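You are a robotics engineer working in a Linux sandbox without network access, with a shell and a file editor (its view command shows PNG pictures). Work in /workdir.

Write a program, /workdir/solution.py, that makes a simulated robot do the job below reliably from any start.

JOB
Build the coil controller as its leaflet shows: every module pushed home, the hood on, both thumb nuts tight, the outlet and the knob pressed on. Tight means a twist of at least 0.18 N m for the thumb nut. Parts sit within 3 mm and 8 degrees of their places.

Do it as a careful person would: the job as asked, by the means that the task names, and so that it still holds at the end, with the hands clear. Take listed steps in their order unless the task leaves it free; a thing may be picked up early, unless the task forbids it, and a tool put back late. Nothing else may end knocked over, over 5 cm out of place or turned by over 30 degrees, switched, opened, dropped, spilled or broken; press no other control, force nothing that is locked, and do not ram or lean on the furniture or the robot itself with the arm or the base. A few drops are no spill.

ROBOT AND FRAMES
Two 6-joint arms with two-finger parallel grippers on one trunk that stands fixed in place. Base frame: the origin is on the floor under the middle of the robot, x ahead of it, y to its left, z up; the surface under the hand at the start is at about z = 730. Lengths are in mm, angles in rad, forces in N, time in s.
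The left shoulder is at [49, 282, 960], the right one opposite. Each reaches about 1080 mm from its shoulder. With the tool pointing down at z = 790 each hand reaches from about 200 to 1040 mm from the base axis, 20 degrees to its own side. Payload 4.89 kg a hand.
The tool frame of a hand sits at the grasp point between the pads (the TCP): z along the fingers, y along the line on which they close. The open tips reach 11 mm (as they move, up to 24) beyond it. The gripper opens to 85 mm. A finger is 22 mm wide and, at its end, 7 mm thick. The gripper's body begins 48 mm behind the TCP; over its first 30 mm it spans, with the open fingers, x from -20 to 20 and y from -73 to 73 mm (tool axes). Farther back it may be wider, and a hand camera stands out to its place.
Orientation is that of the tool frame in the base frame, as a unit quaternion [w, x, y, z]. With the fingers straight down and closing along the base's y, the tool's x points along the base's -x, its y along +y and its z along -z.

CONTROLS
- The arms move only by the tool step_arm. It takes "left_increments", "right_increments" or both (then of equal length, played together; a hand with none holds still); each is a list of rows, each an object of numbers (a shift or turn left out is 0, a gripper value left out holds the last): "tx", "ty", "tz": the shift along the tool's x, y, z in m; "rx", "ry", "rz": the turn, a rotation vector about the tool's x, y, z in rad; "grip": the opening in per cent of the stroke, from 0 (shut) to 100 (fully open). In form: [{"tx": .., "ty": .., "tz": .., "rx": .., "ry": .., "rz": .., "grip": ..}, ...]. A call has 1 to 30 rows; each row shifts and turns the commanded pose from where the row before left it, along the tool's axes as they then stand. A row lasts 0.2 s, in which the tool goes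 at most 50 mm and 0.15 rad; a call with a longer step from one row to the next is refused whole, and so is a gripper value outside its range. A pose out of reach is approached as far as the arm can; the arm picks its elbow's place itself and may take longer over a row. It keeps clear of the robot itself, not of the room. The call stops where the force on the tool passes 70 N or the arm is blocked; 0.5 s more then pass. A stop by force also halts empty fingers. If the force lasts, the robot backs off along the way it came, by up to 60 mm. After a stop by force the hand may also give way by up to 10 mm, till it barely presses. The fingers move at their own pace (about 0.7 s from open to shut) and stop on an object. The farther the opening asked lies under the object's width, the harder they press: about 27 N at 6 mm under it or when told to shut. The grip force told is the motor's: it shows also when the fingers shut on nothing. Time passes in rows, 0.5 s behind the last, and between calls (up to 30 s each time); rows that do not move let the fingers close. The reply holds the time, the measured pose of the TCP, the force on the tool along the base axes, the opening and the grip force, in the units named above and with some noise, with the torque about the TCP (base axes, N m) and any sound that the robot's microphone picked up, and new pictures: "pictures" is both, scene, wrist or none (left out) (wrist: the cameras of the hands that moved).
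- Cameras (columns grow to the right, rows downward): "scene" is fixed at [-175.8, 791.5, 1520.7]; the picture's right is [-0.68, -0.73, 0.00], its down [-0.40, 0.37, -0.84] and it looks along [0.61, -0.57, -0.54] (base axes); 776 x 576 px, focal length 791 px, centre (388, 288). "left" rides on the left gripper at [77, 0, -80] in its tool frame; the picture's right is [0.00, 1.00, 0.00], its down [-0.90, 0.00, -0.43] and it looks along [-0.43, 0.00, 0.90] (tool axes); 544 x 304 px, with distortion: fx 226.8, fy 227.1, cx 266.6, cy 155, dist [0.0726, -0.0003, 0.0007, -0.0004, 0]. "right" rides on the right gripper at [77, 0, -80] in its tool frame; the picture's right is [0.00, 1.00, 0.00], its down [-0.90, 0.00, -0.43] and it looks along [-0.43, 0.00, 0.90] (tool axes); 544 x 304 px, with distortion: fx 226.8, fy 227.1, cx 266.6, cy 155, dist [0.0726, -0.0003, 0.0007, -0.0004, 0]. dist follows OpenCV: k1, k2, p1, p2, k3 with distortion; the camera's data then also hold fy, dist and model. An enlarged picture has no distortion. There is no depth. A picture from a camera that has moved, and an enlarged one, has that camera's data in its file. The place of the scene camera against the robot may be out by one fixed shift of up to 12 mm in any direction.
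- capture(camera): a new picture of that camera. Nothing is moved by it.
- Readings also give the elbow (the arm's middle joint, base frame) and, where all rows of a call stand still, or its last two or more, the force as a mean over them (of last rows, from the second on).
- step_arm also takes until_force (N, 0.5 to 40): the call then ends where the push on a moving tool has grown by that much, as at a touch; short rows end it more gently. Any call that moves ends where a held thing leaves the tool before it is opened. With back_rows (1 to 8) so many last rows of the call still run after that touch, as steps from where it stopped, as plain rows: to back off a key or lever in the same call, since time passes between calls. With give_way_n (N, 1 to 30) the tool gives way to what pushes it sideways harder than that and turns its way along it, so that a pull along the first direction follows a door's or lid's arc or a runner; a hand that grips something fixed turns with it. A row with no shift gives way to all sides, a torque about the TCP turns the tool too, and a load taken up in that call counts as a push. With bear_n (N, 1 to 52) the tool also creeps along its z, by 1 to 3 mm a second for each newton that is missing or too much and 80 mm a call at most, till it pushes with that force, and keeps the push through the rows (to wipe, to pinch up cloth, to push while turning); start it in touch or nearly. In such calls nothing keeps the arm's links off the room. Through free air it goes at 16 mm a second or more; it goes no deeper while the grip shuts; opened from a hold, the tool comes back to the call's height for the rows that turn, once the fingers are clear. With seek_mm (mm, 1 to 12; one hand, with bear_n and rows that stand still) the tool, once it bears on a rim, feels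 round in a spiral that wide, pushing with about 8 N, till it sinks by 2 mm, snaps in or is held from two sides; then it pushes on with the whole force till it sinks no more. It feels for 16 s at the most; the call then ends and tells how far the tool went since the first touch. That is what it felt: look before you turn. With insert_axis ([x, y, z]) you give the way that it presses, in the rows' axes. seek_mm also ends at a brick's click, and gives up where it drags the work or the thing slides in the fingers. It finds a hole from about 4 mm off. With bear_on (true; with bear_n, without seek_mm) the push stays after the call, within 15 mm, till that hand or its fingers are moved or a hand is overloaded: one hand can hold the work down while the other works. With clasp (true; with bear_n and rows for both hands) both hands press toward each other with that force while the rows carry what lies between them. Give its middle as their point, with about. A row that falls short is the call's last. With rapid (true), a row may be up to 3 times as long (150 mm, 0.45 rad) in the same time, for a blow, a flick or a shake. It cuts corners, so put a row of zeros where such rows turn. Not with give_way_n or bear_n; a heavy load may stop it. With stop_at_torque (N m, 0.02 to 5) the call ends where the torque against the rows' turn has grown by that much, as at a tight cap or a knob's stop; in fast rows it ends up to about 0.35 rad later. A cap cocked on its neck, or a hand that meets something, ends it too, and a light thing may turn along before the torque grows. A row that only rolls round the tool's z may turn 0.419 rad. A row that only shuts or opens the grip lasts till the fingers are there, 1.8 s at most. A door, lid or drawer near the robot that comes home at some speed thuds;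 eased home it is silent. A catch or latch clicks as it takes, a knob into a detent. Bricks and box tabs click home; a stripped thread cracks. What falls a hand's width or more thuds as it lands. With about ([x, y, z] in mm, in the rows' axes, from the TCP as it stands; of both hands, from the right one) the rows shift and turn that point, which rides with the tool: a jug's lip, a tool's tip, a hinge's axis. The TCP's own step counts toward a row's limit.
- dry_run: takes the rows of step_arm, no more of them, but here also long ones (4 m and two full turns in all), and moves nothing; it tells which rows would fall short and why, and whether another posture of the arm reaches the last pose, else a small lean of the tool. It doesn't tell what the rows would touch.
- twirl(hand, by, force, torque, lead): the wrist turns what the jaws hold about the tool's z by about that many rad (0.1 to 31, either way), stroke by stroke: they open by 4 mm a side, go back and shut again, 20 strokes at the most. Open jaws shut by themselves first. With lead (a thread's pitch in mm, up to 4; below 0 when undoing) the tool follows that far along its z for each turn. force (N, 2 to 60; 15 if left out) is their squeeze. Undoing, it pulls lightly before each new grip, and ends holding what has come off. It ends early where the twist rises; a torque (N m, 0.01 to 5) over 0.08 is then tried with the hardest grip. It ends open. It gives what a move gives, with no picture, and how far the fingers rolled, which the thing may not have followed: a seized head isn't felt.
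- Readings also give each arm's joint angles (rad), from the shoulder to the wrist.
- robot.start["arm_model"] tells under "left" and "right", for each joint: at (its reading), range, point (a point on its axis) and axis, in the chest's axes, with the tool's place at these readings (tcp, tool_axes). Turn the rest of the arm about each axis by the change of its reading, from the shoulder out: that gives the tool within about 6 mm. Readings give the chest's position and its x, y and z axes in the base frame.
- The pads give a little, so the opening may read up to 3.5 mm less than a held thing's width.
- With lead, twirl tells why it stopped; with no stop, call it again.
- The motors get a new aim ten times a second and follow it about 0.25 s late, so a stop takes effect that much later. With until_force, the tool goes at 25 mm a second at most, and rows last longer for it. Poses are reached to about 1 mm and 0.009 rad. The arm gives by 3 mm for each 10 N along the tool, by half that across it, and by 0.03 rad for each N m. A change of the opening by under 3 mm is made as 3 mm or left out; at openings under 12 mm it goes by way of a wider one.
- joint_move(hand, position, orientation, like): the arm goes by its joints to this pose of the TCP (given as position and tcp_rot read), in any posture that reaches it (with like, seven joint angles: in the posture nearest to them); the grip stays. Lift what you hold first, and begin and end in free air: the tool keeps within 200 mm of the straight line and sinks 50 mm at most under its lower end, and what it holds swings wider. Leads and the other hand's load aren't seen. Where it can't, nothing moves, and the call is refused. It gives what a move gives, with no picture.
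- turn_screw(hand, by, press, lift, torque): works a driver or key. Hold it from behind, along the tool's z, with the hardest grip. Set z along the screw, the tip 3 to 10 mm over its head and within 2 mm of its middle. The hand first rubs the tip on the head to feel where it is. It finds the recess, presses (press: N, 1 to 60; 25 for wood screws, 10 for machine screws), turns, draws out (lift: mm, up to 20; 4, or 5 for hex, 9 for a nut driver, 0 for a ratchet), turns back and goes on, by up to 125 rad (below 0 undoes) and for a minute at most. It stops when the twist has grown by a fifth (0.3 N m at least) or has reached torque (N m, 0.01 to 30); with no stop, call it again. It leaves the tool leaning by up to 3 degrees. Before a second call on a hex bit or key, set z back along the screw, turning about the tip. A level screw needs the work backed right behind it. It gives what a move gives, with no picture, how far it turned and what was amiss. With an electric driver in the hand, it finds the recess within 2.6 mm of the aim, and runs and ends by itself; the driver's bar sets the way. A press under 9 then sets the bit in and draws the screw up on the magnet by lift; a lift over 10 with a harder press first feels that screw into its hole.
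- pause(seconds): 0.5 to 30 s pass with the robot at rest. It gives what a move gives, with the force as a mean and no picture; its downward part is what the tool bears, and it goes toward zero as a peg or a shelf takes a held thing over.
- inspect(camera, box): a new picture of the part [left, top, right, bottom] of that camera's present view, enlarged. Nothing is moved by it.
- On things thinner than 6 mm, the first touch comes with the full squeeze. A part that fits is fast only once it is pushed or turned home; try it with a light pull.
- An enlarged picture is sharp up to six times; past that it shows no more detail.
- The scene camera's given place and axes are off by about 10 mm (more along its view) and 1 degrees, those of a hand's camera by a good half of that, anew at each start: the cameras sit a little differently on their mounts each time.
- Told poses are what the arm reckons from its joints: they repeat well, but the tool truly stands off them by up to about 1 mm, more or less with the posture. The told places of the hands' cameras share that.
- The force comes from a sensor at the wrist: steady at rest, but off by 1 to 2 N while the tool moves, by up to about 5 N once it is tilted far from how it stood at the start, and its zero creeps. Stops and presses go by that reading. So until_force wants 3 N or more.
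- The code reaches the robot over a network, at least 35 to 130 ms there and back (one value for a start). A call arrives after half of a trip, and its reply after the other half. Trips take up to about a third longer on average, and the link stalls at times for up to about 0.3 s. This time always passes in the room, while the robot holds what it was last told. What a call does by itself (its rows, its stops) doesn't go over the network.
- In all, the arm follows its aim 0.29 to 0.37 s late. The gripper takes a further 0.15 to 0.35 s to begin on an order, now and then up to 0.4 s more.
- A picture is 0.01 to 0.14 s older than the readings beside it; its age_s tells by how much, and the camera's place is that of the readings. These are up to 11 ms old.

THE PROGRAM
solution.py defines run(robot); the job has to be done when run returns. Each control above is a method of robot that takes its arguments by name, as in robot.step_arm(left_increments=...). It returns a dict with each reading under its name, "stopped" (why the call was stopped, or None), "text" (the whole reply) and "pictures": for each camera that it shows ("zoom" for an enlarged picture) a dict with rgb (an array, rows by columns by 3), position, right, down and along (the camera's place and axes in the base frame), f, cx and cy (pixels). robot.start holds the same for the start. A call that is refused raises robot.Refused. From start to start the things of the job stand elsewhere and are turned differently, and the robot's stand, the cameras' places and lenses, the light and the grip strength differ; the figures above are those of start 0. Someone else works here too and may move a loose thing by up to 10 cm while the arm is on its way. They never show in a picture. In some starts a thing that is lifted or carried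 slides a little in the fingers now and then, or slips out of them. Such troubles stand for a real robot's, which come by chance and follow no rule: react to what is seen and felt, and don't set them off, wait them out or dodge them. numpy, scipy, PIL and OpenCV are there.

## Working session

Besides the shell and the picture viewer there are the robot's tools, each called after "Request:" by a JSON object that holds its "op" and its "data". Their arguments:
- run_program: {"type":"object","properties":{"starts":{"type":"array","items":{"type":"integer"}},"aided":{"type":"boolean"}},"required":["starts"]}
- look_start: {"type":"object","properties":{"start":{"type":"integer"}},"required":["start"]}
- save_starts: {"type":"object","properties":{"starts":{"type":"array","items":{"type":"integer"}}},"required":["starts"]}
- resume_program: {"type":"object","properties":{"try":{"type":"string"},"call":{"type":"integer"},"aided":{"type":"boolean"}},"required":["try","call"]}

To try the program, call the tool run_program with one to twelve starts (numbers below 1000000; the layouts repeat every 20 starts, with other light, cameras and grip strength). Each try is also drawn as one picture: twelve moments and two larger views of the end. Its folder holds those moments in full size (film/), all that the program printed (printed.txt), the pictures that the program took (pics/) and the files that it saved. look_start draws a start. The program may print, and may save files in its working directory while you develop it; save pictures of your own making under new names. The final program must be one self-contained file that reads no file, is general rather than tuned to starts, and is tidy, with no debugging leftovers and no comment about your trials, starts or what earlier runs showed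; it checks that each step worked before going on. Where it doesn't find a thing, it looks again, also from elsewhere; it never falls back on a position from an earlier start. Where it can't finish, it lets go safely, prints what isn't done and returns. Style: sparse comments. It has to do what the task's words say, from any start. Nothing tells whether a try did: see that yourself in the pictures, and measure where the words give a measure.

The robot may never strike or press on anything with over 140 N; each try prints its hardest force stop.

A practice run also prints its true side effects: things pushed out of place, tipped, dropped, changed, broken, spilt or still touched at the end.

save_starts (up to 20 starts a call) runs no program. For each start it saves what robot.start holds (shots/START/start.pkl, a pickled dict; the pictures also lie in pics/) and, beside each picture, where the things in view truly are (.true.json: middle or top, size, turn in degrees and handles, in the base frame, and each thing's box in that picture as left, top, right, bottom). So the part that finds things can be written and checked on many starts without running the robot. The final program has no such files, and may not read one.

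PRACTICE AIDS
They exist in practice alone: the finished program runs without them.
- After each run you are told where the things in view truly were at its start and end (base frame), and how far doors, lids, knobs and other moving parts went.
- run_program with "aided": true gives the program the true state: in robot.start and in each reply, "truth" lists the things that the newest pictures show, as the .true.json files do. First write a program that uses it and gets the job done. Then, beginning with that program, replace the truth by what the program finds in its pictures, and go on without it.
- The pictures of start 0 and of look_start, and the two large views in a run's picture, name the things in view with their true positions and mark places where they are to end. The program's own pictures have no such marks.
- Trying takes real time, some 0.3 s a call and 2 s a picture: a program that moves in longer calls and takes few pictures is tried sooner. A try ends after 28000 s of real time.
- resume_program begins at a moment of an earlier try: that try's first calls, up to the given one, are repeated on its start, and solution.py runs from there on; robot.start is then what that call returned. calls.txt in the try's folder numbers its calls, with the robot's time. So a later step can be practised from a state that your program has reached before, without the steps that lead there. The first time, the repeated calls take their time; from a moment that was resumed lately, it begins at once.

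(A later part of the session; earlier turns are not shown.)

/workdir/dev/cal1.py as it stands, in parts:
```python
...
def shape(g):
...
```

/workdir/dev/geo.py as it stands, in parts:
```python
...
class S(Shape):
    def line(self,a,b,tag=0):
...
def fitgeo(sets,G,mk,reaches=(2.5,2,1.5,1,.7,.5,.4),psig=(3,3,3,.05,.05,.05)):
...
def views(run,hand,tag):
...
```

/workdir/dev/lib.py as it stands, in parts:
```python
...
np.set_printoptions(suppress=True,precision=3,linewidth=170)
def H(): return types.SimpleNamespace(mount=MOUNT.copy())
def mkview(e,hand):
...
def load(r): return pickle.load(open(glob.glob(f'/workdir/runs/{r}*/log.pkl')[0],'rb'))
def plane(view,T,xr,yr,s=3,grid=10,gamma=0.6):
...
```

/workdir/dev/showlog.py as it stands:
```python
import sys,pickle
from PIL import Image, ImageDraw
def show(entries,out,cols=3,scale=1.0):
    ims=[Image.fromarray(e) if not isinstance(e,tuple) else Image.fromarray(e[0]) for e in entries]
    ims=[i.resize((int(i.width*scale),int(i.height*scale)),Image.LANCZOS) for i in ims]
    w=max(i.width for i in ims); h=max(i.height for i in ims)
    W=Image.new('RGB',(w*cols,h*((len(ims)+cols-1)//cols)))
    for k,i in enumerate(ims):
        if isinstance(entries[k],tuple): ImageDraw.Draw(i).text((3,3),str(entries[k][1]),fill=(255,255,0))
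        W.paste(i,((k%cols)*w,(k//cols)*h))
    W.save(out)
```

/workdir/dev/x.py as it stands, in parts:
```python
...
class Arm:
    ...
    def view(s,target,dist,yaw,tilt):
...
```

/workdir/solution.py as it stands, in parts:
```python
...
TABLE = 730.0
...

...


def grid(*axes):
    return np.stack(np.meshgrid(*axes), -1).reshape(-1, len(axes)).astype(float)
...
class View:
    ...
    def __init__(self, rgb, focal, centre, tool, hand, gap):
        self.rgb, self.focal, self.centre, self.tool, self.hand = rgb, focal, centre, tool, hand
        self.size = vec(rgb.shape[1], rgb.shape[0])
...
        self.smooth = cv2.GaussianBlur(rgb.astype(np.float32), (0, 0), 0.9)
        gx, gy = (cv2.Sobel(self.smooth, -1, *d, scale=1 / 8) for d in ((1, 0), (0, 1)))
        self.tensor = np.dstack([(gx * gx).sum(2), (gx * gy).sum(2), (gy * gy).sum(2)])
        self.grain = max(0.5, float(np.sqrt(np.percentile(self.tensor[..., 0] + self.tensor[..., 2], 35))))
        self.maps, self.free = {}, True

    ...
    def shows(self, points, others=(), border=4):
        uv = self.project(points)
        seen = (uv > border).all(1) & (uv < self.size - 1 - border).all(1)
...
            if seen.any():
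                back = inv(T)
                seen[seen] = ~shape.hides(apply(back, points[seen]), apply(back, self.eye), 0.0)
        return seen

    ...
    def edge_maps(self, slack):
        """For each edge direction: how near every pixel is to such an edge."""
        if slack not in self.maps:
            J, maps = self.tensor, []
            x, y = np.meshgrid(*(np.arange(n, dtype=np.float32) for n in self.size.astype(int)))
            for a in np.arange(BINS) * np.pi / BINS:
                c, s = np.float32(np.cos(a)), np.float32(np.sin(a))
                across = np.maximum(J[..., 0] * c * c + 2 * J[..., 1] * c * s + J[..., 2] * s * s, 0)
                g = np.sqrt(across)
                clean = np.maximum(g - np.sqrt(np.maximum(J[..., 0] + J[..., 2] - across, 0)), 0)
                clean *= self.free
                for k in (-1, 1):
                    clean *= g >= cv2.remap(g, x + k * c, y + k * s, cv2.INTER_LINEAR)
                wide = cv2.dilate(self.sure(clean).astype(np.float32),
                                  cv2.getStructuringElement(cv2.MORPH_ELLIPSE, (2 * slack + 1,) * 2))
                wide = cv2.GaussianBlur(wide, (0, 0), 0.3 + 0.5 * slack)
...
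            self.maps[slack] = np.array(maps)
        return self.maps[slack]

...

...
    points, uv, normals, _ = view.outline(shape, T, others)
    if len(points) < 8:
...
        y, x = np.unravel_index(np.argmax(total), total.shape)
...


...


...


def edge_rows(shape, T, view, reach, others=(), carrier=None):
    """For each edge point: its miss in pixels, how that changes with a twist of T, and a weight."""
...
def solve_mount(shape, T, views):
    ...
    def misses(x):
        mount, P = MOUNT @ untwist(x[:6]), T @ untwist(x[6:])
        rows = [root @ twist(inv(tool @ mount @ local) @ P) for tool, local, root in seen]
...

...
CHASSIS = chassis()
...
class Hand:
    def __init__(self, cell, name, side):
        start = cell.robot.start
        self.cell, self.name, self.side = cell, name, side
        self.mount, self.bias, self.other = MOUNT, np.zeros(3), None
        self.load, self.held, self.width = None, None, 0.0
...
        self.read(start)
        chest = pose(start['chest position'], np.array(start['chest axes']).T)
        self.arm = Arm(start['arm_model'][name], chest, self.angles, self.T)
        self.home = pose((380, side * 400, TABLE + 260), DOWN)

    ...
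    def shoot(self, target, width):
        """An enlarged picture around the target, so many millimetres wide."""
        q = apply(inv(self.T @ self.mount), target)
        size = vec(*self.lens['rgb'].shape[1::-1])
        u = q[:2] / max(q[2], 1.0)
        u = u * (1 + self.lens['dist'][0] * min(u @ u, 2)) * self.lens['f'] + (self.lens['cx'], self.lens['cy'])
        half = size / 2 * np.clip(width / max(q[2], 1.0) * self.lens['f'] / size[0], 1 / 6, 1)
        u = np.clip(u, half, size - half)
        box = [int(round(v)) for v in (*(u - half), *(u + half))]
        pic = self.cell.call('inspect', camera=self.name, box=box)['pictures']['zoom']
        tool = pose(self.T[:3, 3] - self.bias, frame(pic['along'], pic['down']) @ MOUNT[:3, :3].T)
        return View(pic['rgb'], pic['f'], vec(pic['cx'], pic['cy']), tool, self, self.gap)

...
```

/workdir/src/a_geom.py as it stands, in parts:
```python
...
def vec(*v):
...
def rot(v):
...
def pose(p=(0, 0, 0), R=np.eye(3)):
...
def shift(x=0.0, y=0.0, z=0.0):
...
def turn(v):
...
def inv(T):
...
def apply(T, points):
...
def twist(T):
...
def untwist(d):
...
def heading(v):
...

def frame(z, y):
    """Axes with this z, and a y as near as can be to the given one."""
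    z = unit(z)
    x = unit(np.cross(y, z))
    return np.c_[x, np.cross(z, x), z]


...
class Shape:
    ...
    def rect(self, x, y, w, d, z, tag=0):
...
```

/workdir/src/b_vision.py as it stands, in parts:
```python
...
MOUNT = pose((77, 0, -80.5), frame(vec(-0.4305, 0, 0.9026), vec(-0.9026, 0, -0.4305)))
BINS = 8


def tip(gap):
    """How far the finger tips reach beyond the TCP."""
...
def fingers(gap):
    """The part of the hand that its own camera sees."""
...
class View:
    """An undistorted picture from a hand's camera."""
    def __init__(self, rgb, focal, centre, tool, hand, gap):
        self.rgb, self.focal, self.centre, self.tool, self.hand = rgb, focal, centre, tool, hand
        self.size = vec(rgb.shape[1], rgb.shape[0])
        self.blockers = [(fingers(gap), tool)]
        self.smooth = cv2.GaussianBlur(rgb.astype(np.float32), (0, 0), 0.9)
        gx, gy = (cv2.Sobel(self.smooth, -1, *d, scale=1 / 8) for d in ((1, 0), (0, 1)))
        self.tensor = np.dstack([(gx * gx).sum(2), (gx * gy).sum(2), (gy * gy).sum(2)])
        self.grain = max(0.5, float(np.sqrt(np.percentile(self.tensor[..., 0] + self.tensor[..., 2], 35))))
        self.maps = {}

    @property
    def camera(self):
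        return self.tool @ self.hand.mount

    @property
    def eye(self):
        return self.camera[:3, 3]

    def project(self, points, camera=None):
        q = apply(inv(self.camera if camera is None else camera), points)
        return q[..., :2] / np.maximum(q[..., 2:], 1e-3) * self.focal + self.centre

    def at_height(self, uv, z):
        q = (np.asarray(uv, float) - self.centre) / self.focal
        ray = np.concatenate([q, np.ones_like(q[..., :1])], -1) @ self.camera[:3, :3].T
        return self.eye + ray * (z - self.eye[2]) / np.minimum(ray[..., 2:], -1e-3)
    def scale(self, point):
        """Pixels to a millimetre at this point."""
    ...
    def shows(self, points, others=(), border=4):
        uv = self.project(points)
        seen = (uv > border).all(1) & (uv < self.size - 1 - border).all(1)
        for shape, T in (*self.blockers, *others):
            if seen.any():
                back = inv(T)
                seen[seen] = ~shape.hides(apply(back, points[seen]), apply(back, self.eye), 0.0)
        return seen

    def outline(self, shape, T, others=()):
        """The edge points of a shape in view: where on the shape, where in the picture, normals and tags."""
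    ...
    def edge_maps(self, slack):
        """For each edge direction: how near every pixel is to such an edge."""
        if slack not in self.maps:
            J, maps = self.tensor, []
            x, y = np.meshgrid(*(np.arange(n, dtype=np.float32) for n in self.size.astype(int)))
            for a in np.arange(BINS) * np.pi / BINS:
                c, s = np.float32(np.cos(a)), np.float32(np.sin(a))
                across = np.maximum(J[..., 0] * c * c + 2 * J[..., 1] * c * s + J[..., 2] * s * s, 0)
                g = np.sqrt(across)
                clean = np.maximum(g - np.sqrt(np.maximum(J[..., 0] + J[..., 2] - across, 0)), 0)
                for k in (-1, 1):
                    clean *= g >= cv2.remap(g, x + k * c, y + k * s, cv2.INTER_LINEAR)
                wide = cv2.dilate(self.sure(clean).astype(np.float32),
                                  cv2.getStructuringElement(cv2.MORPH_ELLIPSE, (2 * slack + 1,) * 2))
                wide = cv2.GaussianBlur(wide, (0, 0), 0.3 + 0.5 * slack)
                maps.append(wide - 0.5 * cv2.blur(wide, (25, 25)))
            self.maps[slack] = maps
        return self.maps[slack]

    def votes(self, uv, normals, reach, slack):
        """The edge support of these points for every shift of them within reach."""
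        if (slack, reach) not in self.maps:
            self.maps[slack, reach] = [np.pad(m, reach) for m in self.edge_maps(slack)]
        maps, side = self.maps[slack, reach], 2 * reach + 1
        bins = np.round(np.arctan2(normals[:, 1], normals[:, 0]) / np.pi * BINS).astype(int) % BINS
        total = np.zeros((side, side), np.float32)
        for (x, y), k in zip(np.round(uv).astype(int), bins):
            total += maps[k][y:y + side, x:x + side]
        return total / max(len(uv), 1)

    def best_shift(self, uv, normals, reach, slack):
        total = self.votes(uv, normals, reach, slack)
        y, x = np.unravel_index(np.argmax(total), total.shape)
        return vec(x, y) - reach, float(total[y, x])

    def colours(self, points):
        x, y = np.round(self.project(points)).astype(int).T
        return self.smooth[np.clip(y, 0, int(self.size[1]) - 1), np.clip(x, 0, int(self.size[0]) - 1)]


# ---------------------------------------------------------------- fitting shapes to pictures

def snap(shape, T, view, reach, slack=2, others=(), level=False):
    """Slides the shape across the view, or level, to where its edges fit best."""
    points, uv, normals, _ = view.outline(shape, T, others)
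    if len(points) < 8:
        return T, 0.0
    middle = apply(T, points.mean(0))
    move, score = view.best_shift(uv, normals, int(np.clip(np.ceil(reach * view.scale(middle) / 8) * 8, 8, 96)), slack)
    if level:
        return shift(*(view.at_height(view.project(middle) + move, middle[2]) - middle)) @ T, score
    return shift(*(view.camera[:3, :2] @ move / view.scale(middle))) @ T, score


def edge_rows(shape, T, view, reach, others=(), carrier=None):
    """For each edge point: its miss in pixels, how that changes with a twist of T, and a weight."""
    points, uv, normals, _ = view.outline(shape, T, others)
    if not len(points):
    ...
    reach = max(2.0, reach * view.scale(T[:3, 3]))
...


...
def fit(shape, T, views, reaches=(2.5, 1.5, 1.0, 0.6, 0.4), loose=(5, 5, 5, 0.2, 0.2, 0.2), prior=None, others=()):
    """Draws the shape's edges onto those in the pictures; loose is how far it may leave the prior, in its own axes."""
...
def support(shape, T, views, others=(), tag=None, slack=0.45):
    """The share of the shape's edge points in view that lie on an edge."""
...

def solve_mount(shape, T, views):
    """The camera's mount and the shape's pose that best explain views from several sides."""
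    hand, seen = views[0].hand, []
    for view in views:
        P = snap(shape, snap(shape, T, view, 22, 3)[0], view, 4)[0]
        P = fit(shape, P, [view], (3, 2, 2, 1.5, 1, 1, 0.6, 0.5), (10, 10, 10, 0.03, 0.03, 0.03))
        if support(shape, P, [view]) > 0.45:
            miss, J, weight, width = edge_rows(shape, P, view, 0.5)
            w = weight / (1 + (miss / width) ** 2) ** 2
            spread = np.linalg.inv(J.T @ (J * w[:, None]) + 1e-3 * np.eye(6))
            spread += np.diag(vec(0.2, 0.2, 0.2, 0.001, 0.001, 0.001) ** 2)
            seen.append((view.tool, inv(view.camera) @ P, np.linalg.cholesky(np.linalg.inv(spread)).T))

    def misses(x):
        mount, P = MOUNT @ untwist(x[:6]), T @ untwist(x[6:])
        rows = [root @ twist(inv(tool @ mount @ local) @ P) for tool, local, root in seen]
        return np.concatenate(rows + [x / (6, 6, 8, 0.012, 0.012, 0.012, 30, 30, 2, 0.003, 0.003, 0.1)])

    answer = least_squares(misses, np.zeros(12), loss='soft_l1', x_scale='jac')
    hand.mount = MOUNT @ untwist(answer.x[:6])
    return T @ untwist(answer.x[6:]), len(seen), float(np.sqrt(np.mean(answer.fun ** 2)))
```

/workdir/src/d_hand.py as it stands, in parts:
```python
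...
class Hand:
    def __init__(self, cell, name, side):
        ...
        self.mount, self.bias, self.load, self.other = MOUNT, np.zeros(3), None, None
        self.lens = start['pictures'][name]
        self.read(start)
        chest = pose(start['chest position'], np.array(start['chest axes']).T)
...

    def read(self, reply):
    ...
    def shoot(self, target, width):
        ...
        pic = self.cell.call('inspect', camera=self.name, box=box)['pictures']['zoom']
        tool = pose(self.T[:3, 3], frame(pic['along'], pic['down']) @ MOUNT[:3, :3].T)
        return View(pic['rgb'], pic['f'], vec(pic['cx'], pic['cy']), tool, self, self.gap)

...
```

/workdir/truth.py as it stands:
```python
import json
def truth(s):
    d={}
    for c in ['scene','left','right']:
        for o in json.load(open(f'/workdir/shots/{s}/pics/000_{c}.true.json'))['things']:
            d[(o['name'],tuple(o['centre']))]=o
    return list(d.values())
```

```bash
cd /workdir; python3 - <<'E'
p='/workdir/src/b_vision.py'; s=open(p).read()
a=s.index("    def votes(self"); b=s.index("    def colours(self")
s=s[:a]+'''    def votes(self, uv, normals, reach, slack):
        """The edge support of these points for every shift of them within reach, in steps of slack pixels."""
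        rx, ry = (int(np.ceil(min(reach, n / 2) / slack)) for n in self.size)
        if (slack, rx, ry) not in self.maps:
            self.maps[slack, rx, ry] = [np.pad(m, ((ry, ry + 1), (rx, rx + 1))) for m in self.edge_maps(slack)]
        maps = self.maps[slack, rx, ry]
        bins = np.round(np.arctan2(normals[:, 1], normals[:, 0]) / np.pi * BINS).astype(int) % BINS
        total = np.zeros((2 * ry + 1, 2 * rx + 1), np.float32)
        for (x, y), k in zip(np.round(uv / slack).astype(int).tolist(), bins.tolist()):
            total += maps[k][y:y + 2 * ry + 1, x:x + 2 * rx + 1]
        return total / max(len(uv), 1)

    @functools.cached_property
    def hsv(self):
        return cv2.cvtColor(self.smooth * self.hand.balance / 255, cv2.COLOR_RGB2HSV)

    def coloured(self, hue):
        h, s, v = self.hsv.transpose(2, 0, 1)
        middle, width, least = HUES[hue]
        return (np.abs((h - middle + 180) % 360 - 180) < width) & (s > least) & (s * v > 0.06)

    def pick(self, picture, points):
        x, y = np.round(self.project(points)).astype(int).T
        return picture[np.clip(y, 0, picture.shape[0] - 1), np.clip(x, 0, picture.shape[1] - 1)]

    def blobs(self, hue, area, z):
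        """Places at that height with at least so many square millimetres of this hue, the largest first."""
        _, _, stats, middles = cv2.connectedComponentsWithStats(self.coloured(hue).astype(np.uint8))
        places = [self.at_height(middles[k], z) for k in 1 + np.argsort(-stats[1:, 4])[:12]]
        return [p for p, n in zip(places, -np.sort(-stats[1:, 4])) if n > area * self.scale(p) ** 2]


'''+s[s.index("# ---------------------------------------------------------------- fitting shapes"):]
s=s.replace("maps.append(wide - 0.5 * cv2.blur(wide, (25, 25)))","maps.append((wide - 0.5 * cv2.blur(wide, (12 * slack + 1,) * 2))[::slack, ::slack].copy())")
a=s.index("def snap("); b=s.index("def edge_rows")
s=s[:a]+'''def snaps(shape, T, view, reach, slack=2, others=(), count=1):
    """Slides the shape level to where its edges fit best: so many poses, each with its score."""
    points, uv, normals, _ = view.outline(shape, T, others)
    if len(points) < 8:
        return [(0.0, T)]
    middle, some = apply(T, points.mean(0)), slice(None, None, 1 + len(points) // 160)
    total = view.votes(uv[some], normals[some], 8 * np.ceil(reach * view.scale(T[:3, 3]) / 8), slack)
    found, apart = [], int(15 * view.scale(middle) / slack) + 1
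    for _ in range(count):
        y, x = np.unravel_index(np.argmax(total), total.shape)
        move = slack * (vec(x, y) - (vec(*total.shape[::-1]) - 1) / 2)
        found.append((float(total[y, x]), shift(*(view.at_height(view.project(middle) + move, middle[2]) - middle)) @ T))
        total[max(0, y - apart):y + apart, max(0, x - apart):x + apart] = -1
    return found


def snap(shape, T, view, reach, slack=2, others=()):
    return snaps(shape, T, view, reach, slack, others)[0][1]


def best(scored, count=1):
    return sorted(scored, key=lambda item: -item[0])[:count]


'''+s[b:]
s=s.replace("P = snap(shape, snap(shape, T, view, 22, 3)[0], view, 4)[0]","P = snap(shape, snap(shape, T, view, 30, 3), view, 4)")
s=s.replace("BINS = 8\n","""BINS = 8
HUES = {'red': (357, 13, 0.45), 'orange': (22, 11, 0.45), 'yellow': (45, 12, 0.4), 'green': (135, 30, 0.3),
        'blue': (226, 22, 0.45)}
""")
s=s.replace("(6, 6, 8, 0.012, 0.012, 0.012, 30, 30, 2, 0.003, 0.003, 0.1)","(6, 6, 8, 0.012, 0.012, 0.012, 30, 30, 8, 0.003, 0.003, 0.1)")
open(p,'w').write(s)
p='/workdir/dev/lib.py'; s=open(p).read()
s=s.replace("def H(): return types.SimpleNamespace(mount=MOUNT.copy())","def H(n=''): return types.SimpleNamespace(mount=MOUNT.copy(),balance=np.ones(3,np.float32),name=n)")
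s+='''
SETS={int(f.split('start')[1].split('/')[0]):f for f in glob.glob('/workdir/runs/00[89]_*/log.pkl')}
def dataset(s,cal=True):
    K=pickle.load(open(SETS[s],'rb'))[2]; hands={n:H(n) for n in('left','right')}; out={}; C=None; bias={'left':0,'right':0}
    if cal:
        D=pickle.load(open('/tmp/cal.pkl','rb'))[s]; C=D['left'][1].copy(); C[2,3]=730
        for n in hands: hands[n].mount,T,hands[n].balance=D[n]; bias[n]=C[:3,3]-T[:3,3]
    for tag,n,rgb,f,c,tool,gap in K:
        tool=tool.copy(); tool[:3,3]+=bias[n]
        out.setdefault((tag,n) if isinstance(tag,str) else tag,[]).append(View(rgb,f,c,tool,hands[n],gap))
    return out,C
sys.path.insert(0,'/workdir')
from truth import truth
'''
open(p,'w').write(s)
E
cat > /tmp/t.py <<'E'
import sys; sys.path.insert(0,'/workdir/dev')
from lib import *
out={}
def yaws(step,full=2*np.pi): return np.linspace(0,full,int(np.ceil(full/step)),endpoint=False)
for s in sorted(SETS):
    D,_=dataset(s,False); t=[o for o in truth(s) if 'chassis' in o['name']][0]; out[s]={}
    for n in ('left','right'):
        t0=time.time(); v=D['over',n][0]
        px=v.smooth.reshape(-1,3); g=px.mean(1); m=px[(g>np.percentile(g,50))&(g<np.percentile(g,95))]; w=np.median(m/m.mean(1,keepdims=True),0); v.hand.balance=(1/w).astype(np.float32)
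        seeds=v.blobs('green',800,TABLE+10)[:4]
        r=[best([x for a in yaws(0.08) for x in snaps(CHASSIS,pose((*p[:2],TABLE),rot(a*Z)),v,50,1)])[0] for p in seeds]
        sc,T=best(r)[0]; t1=time.time()
        V=D['cal',n]
        sc2,T2=best([x for a in np.arange(-.12,.121,.03) for x in snaps(CHASSIS,T@turn(a*Z),V[0],30,3)])[0]
        T3,k,rms=solve_mount(CHASSIS,T2,V)
        print(s,n,w,np.round([x[0] for x in best(r,4)],2),(T[:2,3]-t['centre'][:2]).round(),round(heading(T[:,0]),2),round(sc2,2),'->',(T3[:3,3]-[*t['centre'][:2],730]).round(1),round(heading(T3[:,0]),3),k,round(rms,2),round(support(CHASSIS,T3,V),2),round(t1-t0,1),round(time.time()-t1,1))
        out[s][n]=(v.hand.mount,T3,v.hand.balance)
pickle.dump(out,open('/tmp/cal.pkl','wb'))
E
python3 /tmp/t.py
```

```text
Traceback (most recent call last):
  File "/tmp/t.py", line 12, in <module>
    sc,T=best(r)[0]; t1=time.time()
         ~~~~~~~^^^
IndexError: list index out of range
```

```bash
cd /workdir; cat > /tmp/u.py <<'E'
import sys; sys.path.insert(0,'/workdir/dev')
from lib import *
ims=[]
for s in sorted(SETS):
    D,_=dataset(s,False); t=[o for o in truth(s) if 'chassis' in o['name']][0]
    v=D['over','left'][0]; ims.append((v.rgb,s))
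    print(s,v.pick(v.hsv,vec(*t['centre'][:2],740)+np.array([[0,0,0],[0,20,0],[0,-30,0]])).round(2).tolist(),v.focal)
show(ims[:12],'/tmp/a.png',4,0.75)
E
python3 /tmp/u.py | sed 's/\(\.[0-9][0-9]\)[0-9]*/\1/g'
```

```text
0 [[74.90, 0.05, 0.52], [76.13, 0.05, 0.56], [114.77, 0.10, 0.34]] 236.5
1 [[181.91, 0.07, 0.56], [189.64, 0.09, 0.60], [161.46, 0.15, 0.37]] 236.5
2 [[110.88, 0.07, 0.43], [116.91, 0.07, 0.46], [123.41, 0.09, 0.40]] 236.5
3 [[178.88, 0.07, 0.68], [187.47, 0.07, 0.73], [174.55, 0.07, 0.63]] 236.5
5 [[123.83, 0.21, 0.28], [115.20, 0.20, 0.30], [129.91, 0.28, 0.25]] 236.5
6 [[90.93, 0.07, 0.5], [66.34, 0.03, 0.55], [114.5, 0.11, 0.34]] 236.5
8 [[129.80, 0.05, 0.58], [129.69, 0.05, 0.56], [125.76, 0.05, 0.57]] 236.5
9 [[144.91, 0.12, 0.46], [146.33, 0.11, 0.46], [138.33, 0.11, 0.43]] 236.5
12 [[68.98, 0.10, 0.52], [63.68, 0.10, 0.58], [94.36, 0.15, 0.38]] 236.5
14 [[145.05, 0.46, 0.20], [145.30, 0.36, 0.23], [145.75, 0.51, 0.20]] 236.5
15 [[134.05, 0.15, 0.33], [128.16, 0.09, 0.41], [139.05, 0.31, 0.25]] 236.5
16 [[117.83, 0.09, 0.50], [120.54, 0.07, 0.52], [122.76, 0.10, 0.47]] 236.5
17 [[93.66, 0.05, 0.60], [96.44, 0.05, 0.62], [107.31, 0.07, 0.54]] 236.5
19 [[127.94, 0.07, 0.62], [127.55, 0.07, 0.68], [133.74, 0.15, 0.40]] 236.5
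```

View /tmp/a.png

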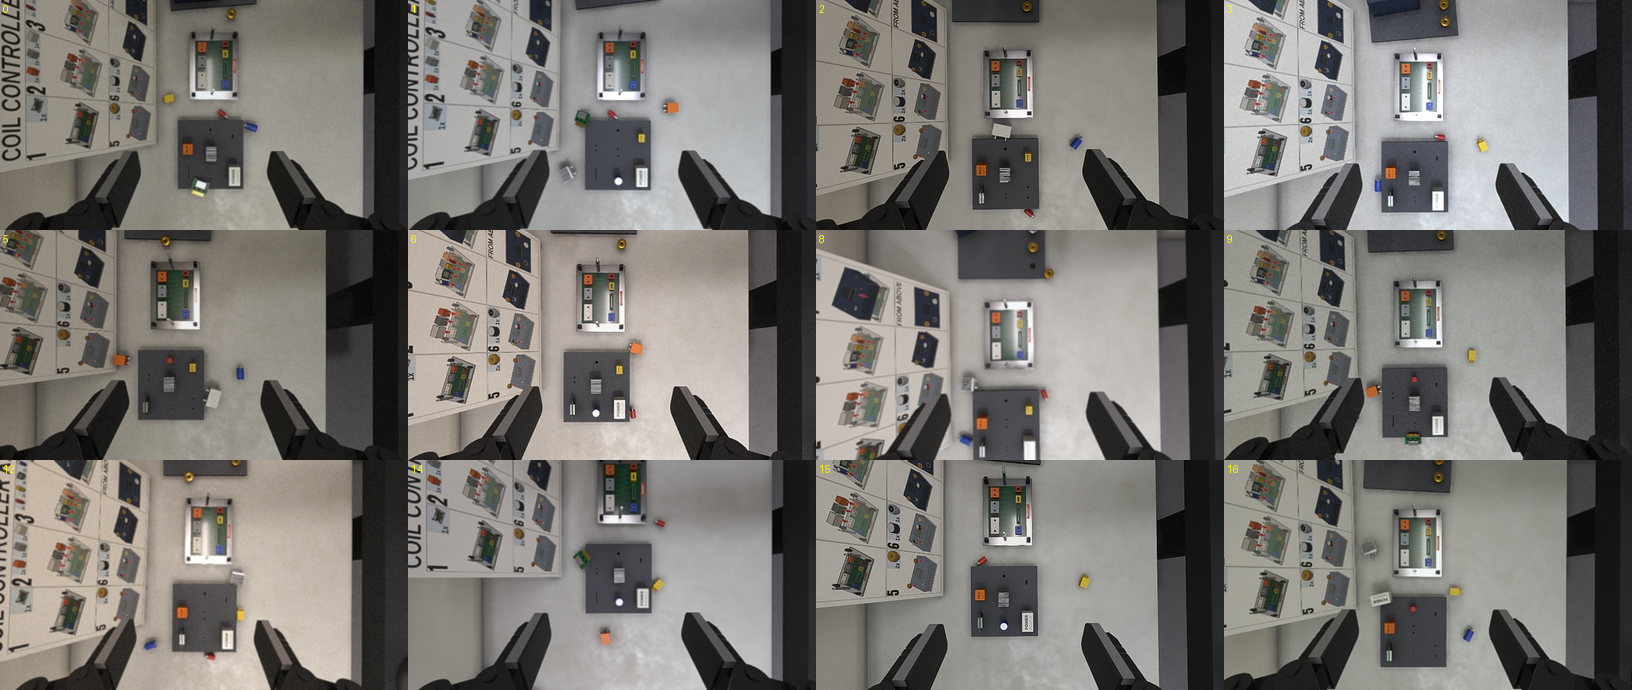

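```bash
cd /workdir; python3 - <<'E'
p='/tmp/t.py'; s=open(p).read()
a=s.index("        seeds="); b=s.index("        sc,T=best(r)")
s=s[:a]+'''        p=v.at_height(v.size/2,TABLE)
        r=best([x for a in yaws(0.07) for x in snaps(CHASSIS,pose(p,rot(a*Z)),v,2000,1)],12)
        r=[x for _,T in r for x in snaps(CHASSIS,T,v,16,1)]
'''+s[b:]
open(p,'w').write(s)
E
python3 /tmp/t.py
```

```text
0 left [1.041 1.013 0.945] [0.5  0.49 0.34 0.33] [-3. -5.] -1.61 0.65 -> [-0.  -0.  -0.5] -1.568 4 0.39 0.87 0.9 0.6
0 right [1.056 1.018 0.926] [0.59 0.55 0.38 0.36] [2. 5.] -1.54 0.66 -> [0.6 0.  0.2] -1.569 4 0.43 0.9 0.9 0.6
1 left [0.994 1.002 1.004] [0.51 0.5  0.35 0.35] [-5.  1.] -1.61 0.68 -> [-0.   0.2 -0.3] -1.571 4 0.33 0.88 1.0 0.6
1 right [1.009 1.001 0.99 ] [0.54 0.52 0.36 0.35] [ 5. -1.] -1.54 0.61 -> [-0.3 -0.3  0.1] -1.571 4 0.37 0.89 0.9 0.6
2 left [1.04  1.009 0.95 ] [0.56 0.53 0.4  0.38] [ 5. -2.] -1.54 0.64 -> [0.4 1.2 0.1] -1.572 4 0.59 0.89 0.9 0.5
2 right [1.041 1.014 0.944] [0.57 0.57 0.36 0.31] [6. 8.] -1.54 0.44 -> [-0.4  0.8  1.8] -1.577 3 6.16 0.58 0.9 0.5
3 left [0.988 1.    1.013] [0.54 0.49 0.38 0.37] [1. 7.] -1.61 0.61 -> [-0.2  0.3 -0.3] -1.57 4 0.43 0.89 1.0 0.6
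3 right [1.018 1.001 0.981] [0.56 0.55 0.39 0.37] [-5. -3.] -1.61 0.68 -> [-0.   0.6 -0.2] -1.568 4 0.38 0.9 0.9 0.6
5 left [1.055 1.01  0.936] [0.56 0.52 0.35 0.34] [ 3. -5.] -1.54 0.62 -> [-0.2  0.2  1. ] -1.57 4 0.34 0.86 1.0 0.5
5 right [1.062 1.01  0.927] [0.58 0.53 0.35 0.35] [-8.  2.] -1.61 0.46 -> [-0.2  0.2 -0.3] -1.572 4 0.47 0.87 0.8 0.5
6 left [1.052 0.996 0.952] [0.56 0.54 0.39 0.39] [4. 3.] -1.61 0.64 -> [ 0.2 -0.5  0.6] -1.572 4 0.35 0.91 0.9 0.6
6 right [1.038 0.999 0.962] [0.56 0.54 0.36 0.35] [3. 3.] -1.61 0.58 -> [ 0.3 -0.4  0.1] -1.571 4 0.54 0.87 0.9 0.6
8 left [1.028 0.999 0.973] [0.53 0.49 0.36 0.36] [3. 5.] -1.54 0.57 -> [ 0.3 -0.2 -0.2] -1.569 4 0.55 0.86 1.0 0.6
8 right [1.019 1.005 0.976] [0.61 0.36 0.33 0.32] [-1.  0.] -1.54 0.61 -> [ 0.   0.2 -0.4] -1.57 4 0.36 0.9 0.9 0.5
9 left [1.01  1.013 0.977] [0.52 0.5  0.34 0.34] [ 0. -2.] -1.61 0.63 -> [-0.1  0.1 -0.6] -1.57 4 0.36 0.87 0.9 0.5
9 right [0.999 1.025 0.975] [0.55 0.53 0.33 0.33] [-8.  4.] -1.54 0.63 -> [-0.   0.6 -0.2] -1.569 4 0.48 0.87 1.0 0.5
12 left [1.071 1.002 0.926] [0.42 0.35 0.31 0.31] [ 8. 11.] -1.61 0.42 -> [ 0.2 -0.1 -0.5] -1.572 4 0.58 0.84 1.0 0.6
12 right [1.097 0.992 0.91 ] [0.59 0.57 0.37 0.36] [2. 3.] -1.54 0.66 -> [-0.3  0.5  0.1] -1.569 4 0.38 0.9 0.9 0.5
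14 left [1.015 0.996 0.989] [0.57 0.55 0.37 0.36] [-4. -7.] -1.54 0.66 -> [ 0.2  0.7 -0.8] -1.569 4 0.35 0.89 1.0 0.5
14 right [1.009 0.993 0.998] [0.47 0.44 0.34 0.32] [-1. -2.] -1.54 0.62 -> [-0.4 -0.1  0.1] -1.57 4 0.39 0.83 1.0 0.5
15 left [1.018 1.007 0.974] [0.58 0.54 0.38 0.38] [6. 6.] -1.54 0.62 -> [ 0.1  0.  -0.7] -1.57 4 0.36 0.91 0.9 0.5
15 right [0.998 1.002 0.999] [0.55 0.54 0.38 0.37] [-5.  3.] -1.54 0.69 -> [ 0.4  0.3 -0.2] -1.569 4 0.37 0.91 0.8 0.5
16 left [1.016 1.017 0.966] [0.53 0.51 0.38 0.37] [ 4. -6.] -1.61 0.68 -> [-0.1 -0.2  0.3] -1.57 4 0.43 0.89 1.0 0.5
16 right [1.052 1.003 0.944] [0.54 0.46 0.36 0.35] [ 3. -3.] -1.54 0.55 -> [ 0.1  0.1 -0.6] -1.569 4 0.61 0.85 1.0 0.5
17 left [1.059 0.99  0.952] [0.5  0.46 0.35 0.35] [-4.  6.] -1.61 0.44 -> [0.  0.2 0.2] -1.572 4 0.52 0.91 0.9 0.5
17 right [0.999 0.993 1.008] [0.61 0.61 0.38 0.36] [2. 7.] -1.61 0.63 -> [-0.4  0.1 -0.3] -1.571 4 0.43 0.9 1.0 0.5
19 left [1.    1.019 0.981] [0.56 0.52 0.37 0.36] [-3.  4.] -1.61 0.65 -> [ 0.2  0.2 -0.1] -1.571 4 0.37 0.89 0.7 0.4
19 right [1.063 1.027 0.91 ] [0.53 0.49 0.33 0.31] [6. 2.] -1.54 0.67 -> [-0.5  1.4 -0.1] -1.569 4 0.6 0.84 0.7 0.4
```

```bash
cd /workdir; python3 - <<'E'
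p='/workdir/src/b_vision.py'; s=open(p).read()
a=s.index("def solve_mount")
s=s[:a]+'''def solve_mount(shape, T, views):
    """Sets the camera's mount to the one that best explains views from several sides, and gives the shape's pose."""
    def misses(x):
        mount, P = MOUNT @ untwist(x[:6]), T @ untwist(x[6:])
        rows = [root @ twist(inv(tool @ mount @ local) @ P) for tool, local, root in seen]
        return np.concatenate(rows + [x / (6, 6, 8, 0.012, 0.012, 0.012, 30, 30, 8, 0.003, 0.003, 0.1)])

    for reach, slack in ((32, 3), (8, 2)):
        seen = []
        for view in views:
            tries = best([x for a in np.linspace(-1, 1, 7) * reach / 400 for dz in (-reach / 4, 0, reach / 4)
                          for x in snaps(shape, T @ pose(dz * Z, rot(a * Z)), view, reach, slack)], 2)
            tries = [fit(shape, P, [view], (2.5, 2, 1.5, 1, 1, 0.6, 0.5), (10, 10, 10, 0.03, 0.03, 0.03)) for _, P in tries]
            score, P = best((support(shape, P, [view]), P) for P in tries)[0]
            if score > 0.62:
                miss, J, weight, width = edge_rows(shape, P, view, 0.5)
                w = weight / (1 + (miss / width) ** 2) ** 2
                spread = np.linalg.inv(J.T @ (J * w[:, None]) + 1e-3 * np.eye(6))
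                spread += np.diag(vec(0.2, 0.2, 0.2, 0.001, 0.001, 0.001) ** 2)
                seen.append((view.placed, inv(view.camera) @ P, np.linalg.cholesky(np.linalg.inv(spread)).T))
        x = least_squares(misses, np.zeros(12), loss='soft_l1', x_scale='jac').x
        views[0].hand.mount, T = MOUNT @ untwist(x[:6]), T @ untwist(x[6:])
    return T
'''
s=s.replace("""        self.blockers = [(fingers(gap), tool)]
""","""        self.fingers, self.blockers = fingers(gap), []
""")
s=s.replace('''    @property
    def camera(self):
        return self.tool @ self.hand.mount
''','''    @property
    def placed(self):
        return shift(*self.hand.bias) @ self.tool

    @property
    def camera(self):
        return self.placed @ self.hand.mount
''')
s=s.replace("for shape, T in (*self.blockers, *others):","for shape, T in ((self.fingers, self.placed), *self.blockers, *others):")
open(p,'w').write(s)
p='/workdir/src/d_hand.py'; s=open(p).read()
s=s.replace("tool = pose(self.T[:3, 3], frame(","tool = pose(self.T[:3, 3] - self.bias, frame(")
s=s.replace("        self.lens = start['pictures'][name]\n","        self.lens, self.balance = start['pictures'][name], np.ones(3, np.float32)\n")
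open(p,'w').write(s)
p='/workdir/src/a_geom.py'; s=open(p).read()
s=s.replace('''def frame(z, y):''','''def circle(step, full=2 * np.pi):
    return np.linspace(0, full, int(np.ceil(full / step)), endpoint=False)


def frame(z, y):''')
open(p,'w').write(s)
p='/workdir/dev/lib.py'; s=open(p).read()
s=s.replace("name=n)","name=n,bias=np.zeros(3))").replace("bias[n]=C[:3,3]-T[:3,3]","hands[n].bias=C[:3,3]-T[:3,3]").replace("        tool=tool.copy(); tool[:3,3]+=bias[n]\n","")
open(p,'w').write(s)
p='/tmp/t.py'; s=open(p).read()
a=s.index("        sc2,T2"); b=s.index("        out[s][n]")
s=s[:a]+'''        T3=solve_mount(CHASSIS,T,V)
        print(s,n[0],(T3[:3,3]-[*t['centre'][:2],730]).round(1),round(support(CHASSIS,T3,V),2),round(time.time()-t1,1),end=' | ')
'''+s[b:]
open(p,'w').write(s)
E
python3 /tmp/t.py; cat > /tmp/u.py <<'E'
import sys; sys.path.insert(0,'/workdir/dev')
from geo import *
sets=[]
for s,c in ((0,(867,37)),(14,(873,-40))):
    D,C=dataset(s); T=pose((c[0]-96.5,c[1],731),rot(-np.pi/2*Z)@rot(LEAN*X))
    sets.append(plane(D['over','left'][0],T,(-240,240),(-30,340),1.5,20,0.8)); sets.append(plane(D['over','right'][0],T,(-240,240),(-30,340),1.5,20,0.8))
show(sets,'/tmp/a.png',2,1)
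E
python3 /tmp/u.py
```

```text
0 l [-0.  -0.  -0.5] 0.87 1.5 | 0 r [0.6 0.  0.2] 0.9 1.6 | 1 l [-0.   0.2 -0.3] 0.88 1.5 | 1 r [-0.3 -0.3  0.1] 0.89 1.5 | 2 l [0.4 1.2 0.1] 0.89 1.5 | 2 r [-0.1  0.2  0.2] 0.91 1.6 | 3 l [-0.2  0.3 -0.3] 0.89 1.6 | 3 r [-0.   0.6 -0.2] 0.9 1.6 | 5 l [-0.2  0.2  1. ] 0.86 1.5 | 5 r [-0.2  0.2 -0.3] 0.87 1.5 | 6 l [ 0.2 -0.5  0.6] 0.91 1.2 | 6 r [ 0.3 -0.5  0.1] 0.87 1.1 | 8 l [ 0.3 -0.2 -0.2] 0.86 1.2 | 8 r [ 0.   0.2 -0.4] 0.9 1.1 | 9 l [-0.1  0.1 -0.6] 0.87 1.1 | 9 r [-0.   0.6 -0.2] 0.87 1.1 | 12 l [ 0.2 -0.1 -0.5] 0.84 1.0 | 12 r [-0.3  0.5  0.1] 0.9 1.0 | 14 l [ 0.2  0.7 -0.8] 0.89 1.0 | 14 r [-0.4 -0.1  0.1] 0.83 1.1 | 15 l [ 0.1  0.  -0.8] 0.91 1.2 | 15 r [ 0.4  0.3 -0.2] 0.91 1.2 | 16 l [-0.1 -0.2  0.3] 0.89 1.2 | 16 r [ 0.1  0.1 -0.6] 0.85 1.2 | 17 l [0.  0.3 0.2] 0.91 1.2 | 17 r [-0.4  0.1 -0.3] 0.9 1.2 | 19 l [ 0.2  0.2 -0.1] 0.89 1.2 | 19 r [-0.5  1.4 -0.1] 0.84 1.1 | 
```

View /tmp/a.png

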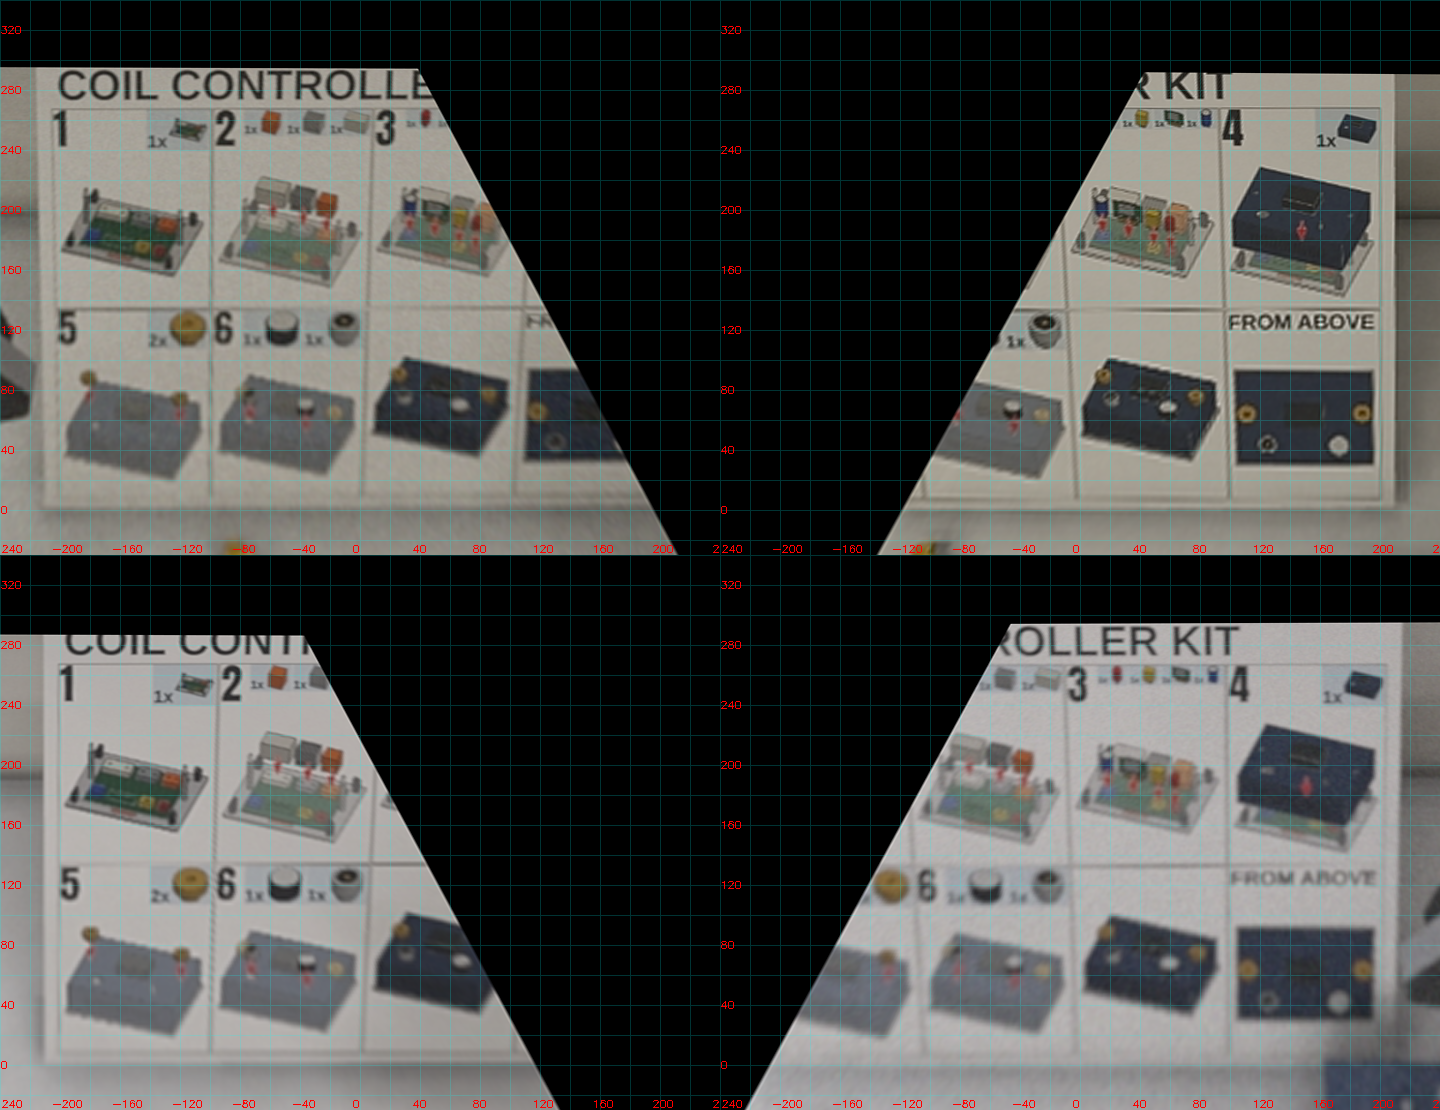

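```bash
cd /workdir; cat > /tmp/u.py <<'E'
import sys; sys.path.insert(0,'/workdir/dev')
from geo import *
def leaf(w,y0,y1,x0,x1,a,b):
    s=S().line((-210,0,0),(0,0,0)).line((0,0,0),(210,0,0)).line((-210,0,0),(-210,280,0)).line((210,0,0),(210,280,0))
    for x in np.linspace(-w,w,5): s.line((x,y0,0),(x,(y0+y1)/2,0)).line((x,y1,0),(x,(y0+y1)/2,0))
    for y in np.linspace(y0,y1,3): s.line((-w,y,0),(0,y,0)).line((w,y,0),(0,y,0))
    return s.rect((x0+x1)/2,(a+b)/2,x1-x0,b-a,0)
sets=[]
for s,c in ((0,(867,37)),(14,(873,-40))):
    D,C=dataset(s); T=pose((c[0]-96.5,c[1],731),rot(-np.pi/2*Z)@rot(1.02*X))
    sets.append((D['over','left']+D['over','right']+D['tile','left'][3:5]+D['tile','right'][2:3],T))
ims=fitgeo(sets,dict(w=(200,3),y0=(8,2),y1=(262,5),x0=(104,3),x1=(195,3),a=(30,3),b=(90,3)),leaf,reaches=(8,8,6,5,4,3,2,2,1.5,1),psig=(8,8,8,.08,.02,.02))
show(ims[:5]+ims[5:9],'/tmp/a.png',3,0.5)
E
python3 /tmp/u.py; python3 -c "
from scipy.spatial.transform import Rotation as R
print(R.from_rotvec([0.8,-0.8,-1.4]).as_euler('ZXY'))"
```

```text
{'w': 199.76, 'y0': 8.36, 'y1': 258.33, 'x0': 105.66, 'x1': 196.36, 'a': 29.88, 'b': 93.87} [[770.889, 36.408, 736.859, 0.794, -0.808, -1.415], [776.237, -38.825, 737.177, 0.806, -0.797, -1.42]]
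[-1.54127596  1.02949555 -0.0166978 ]
```

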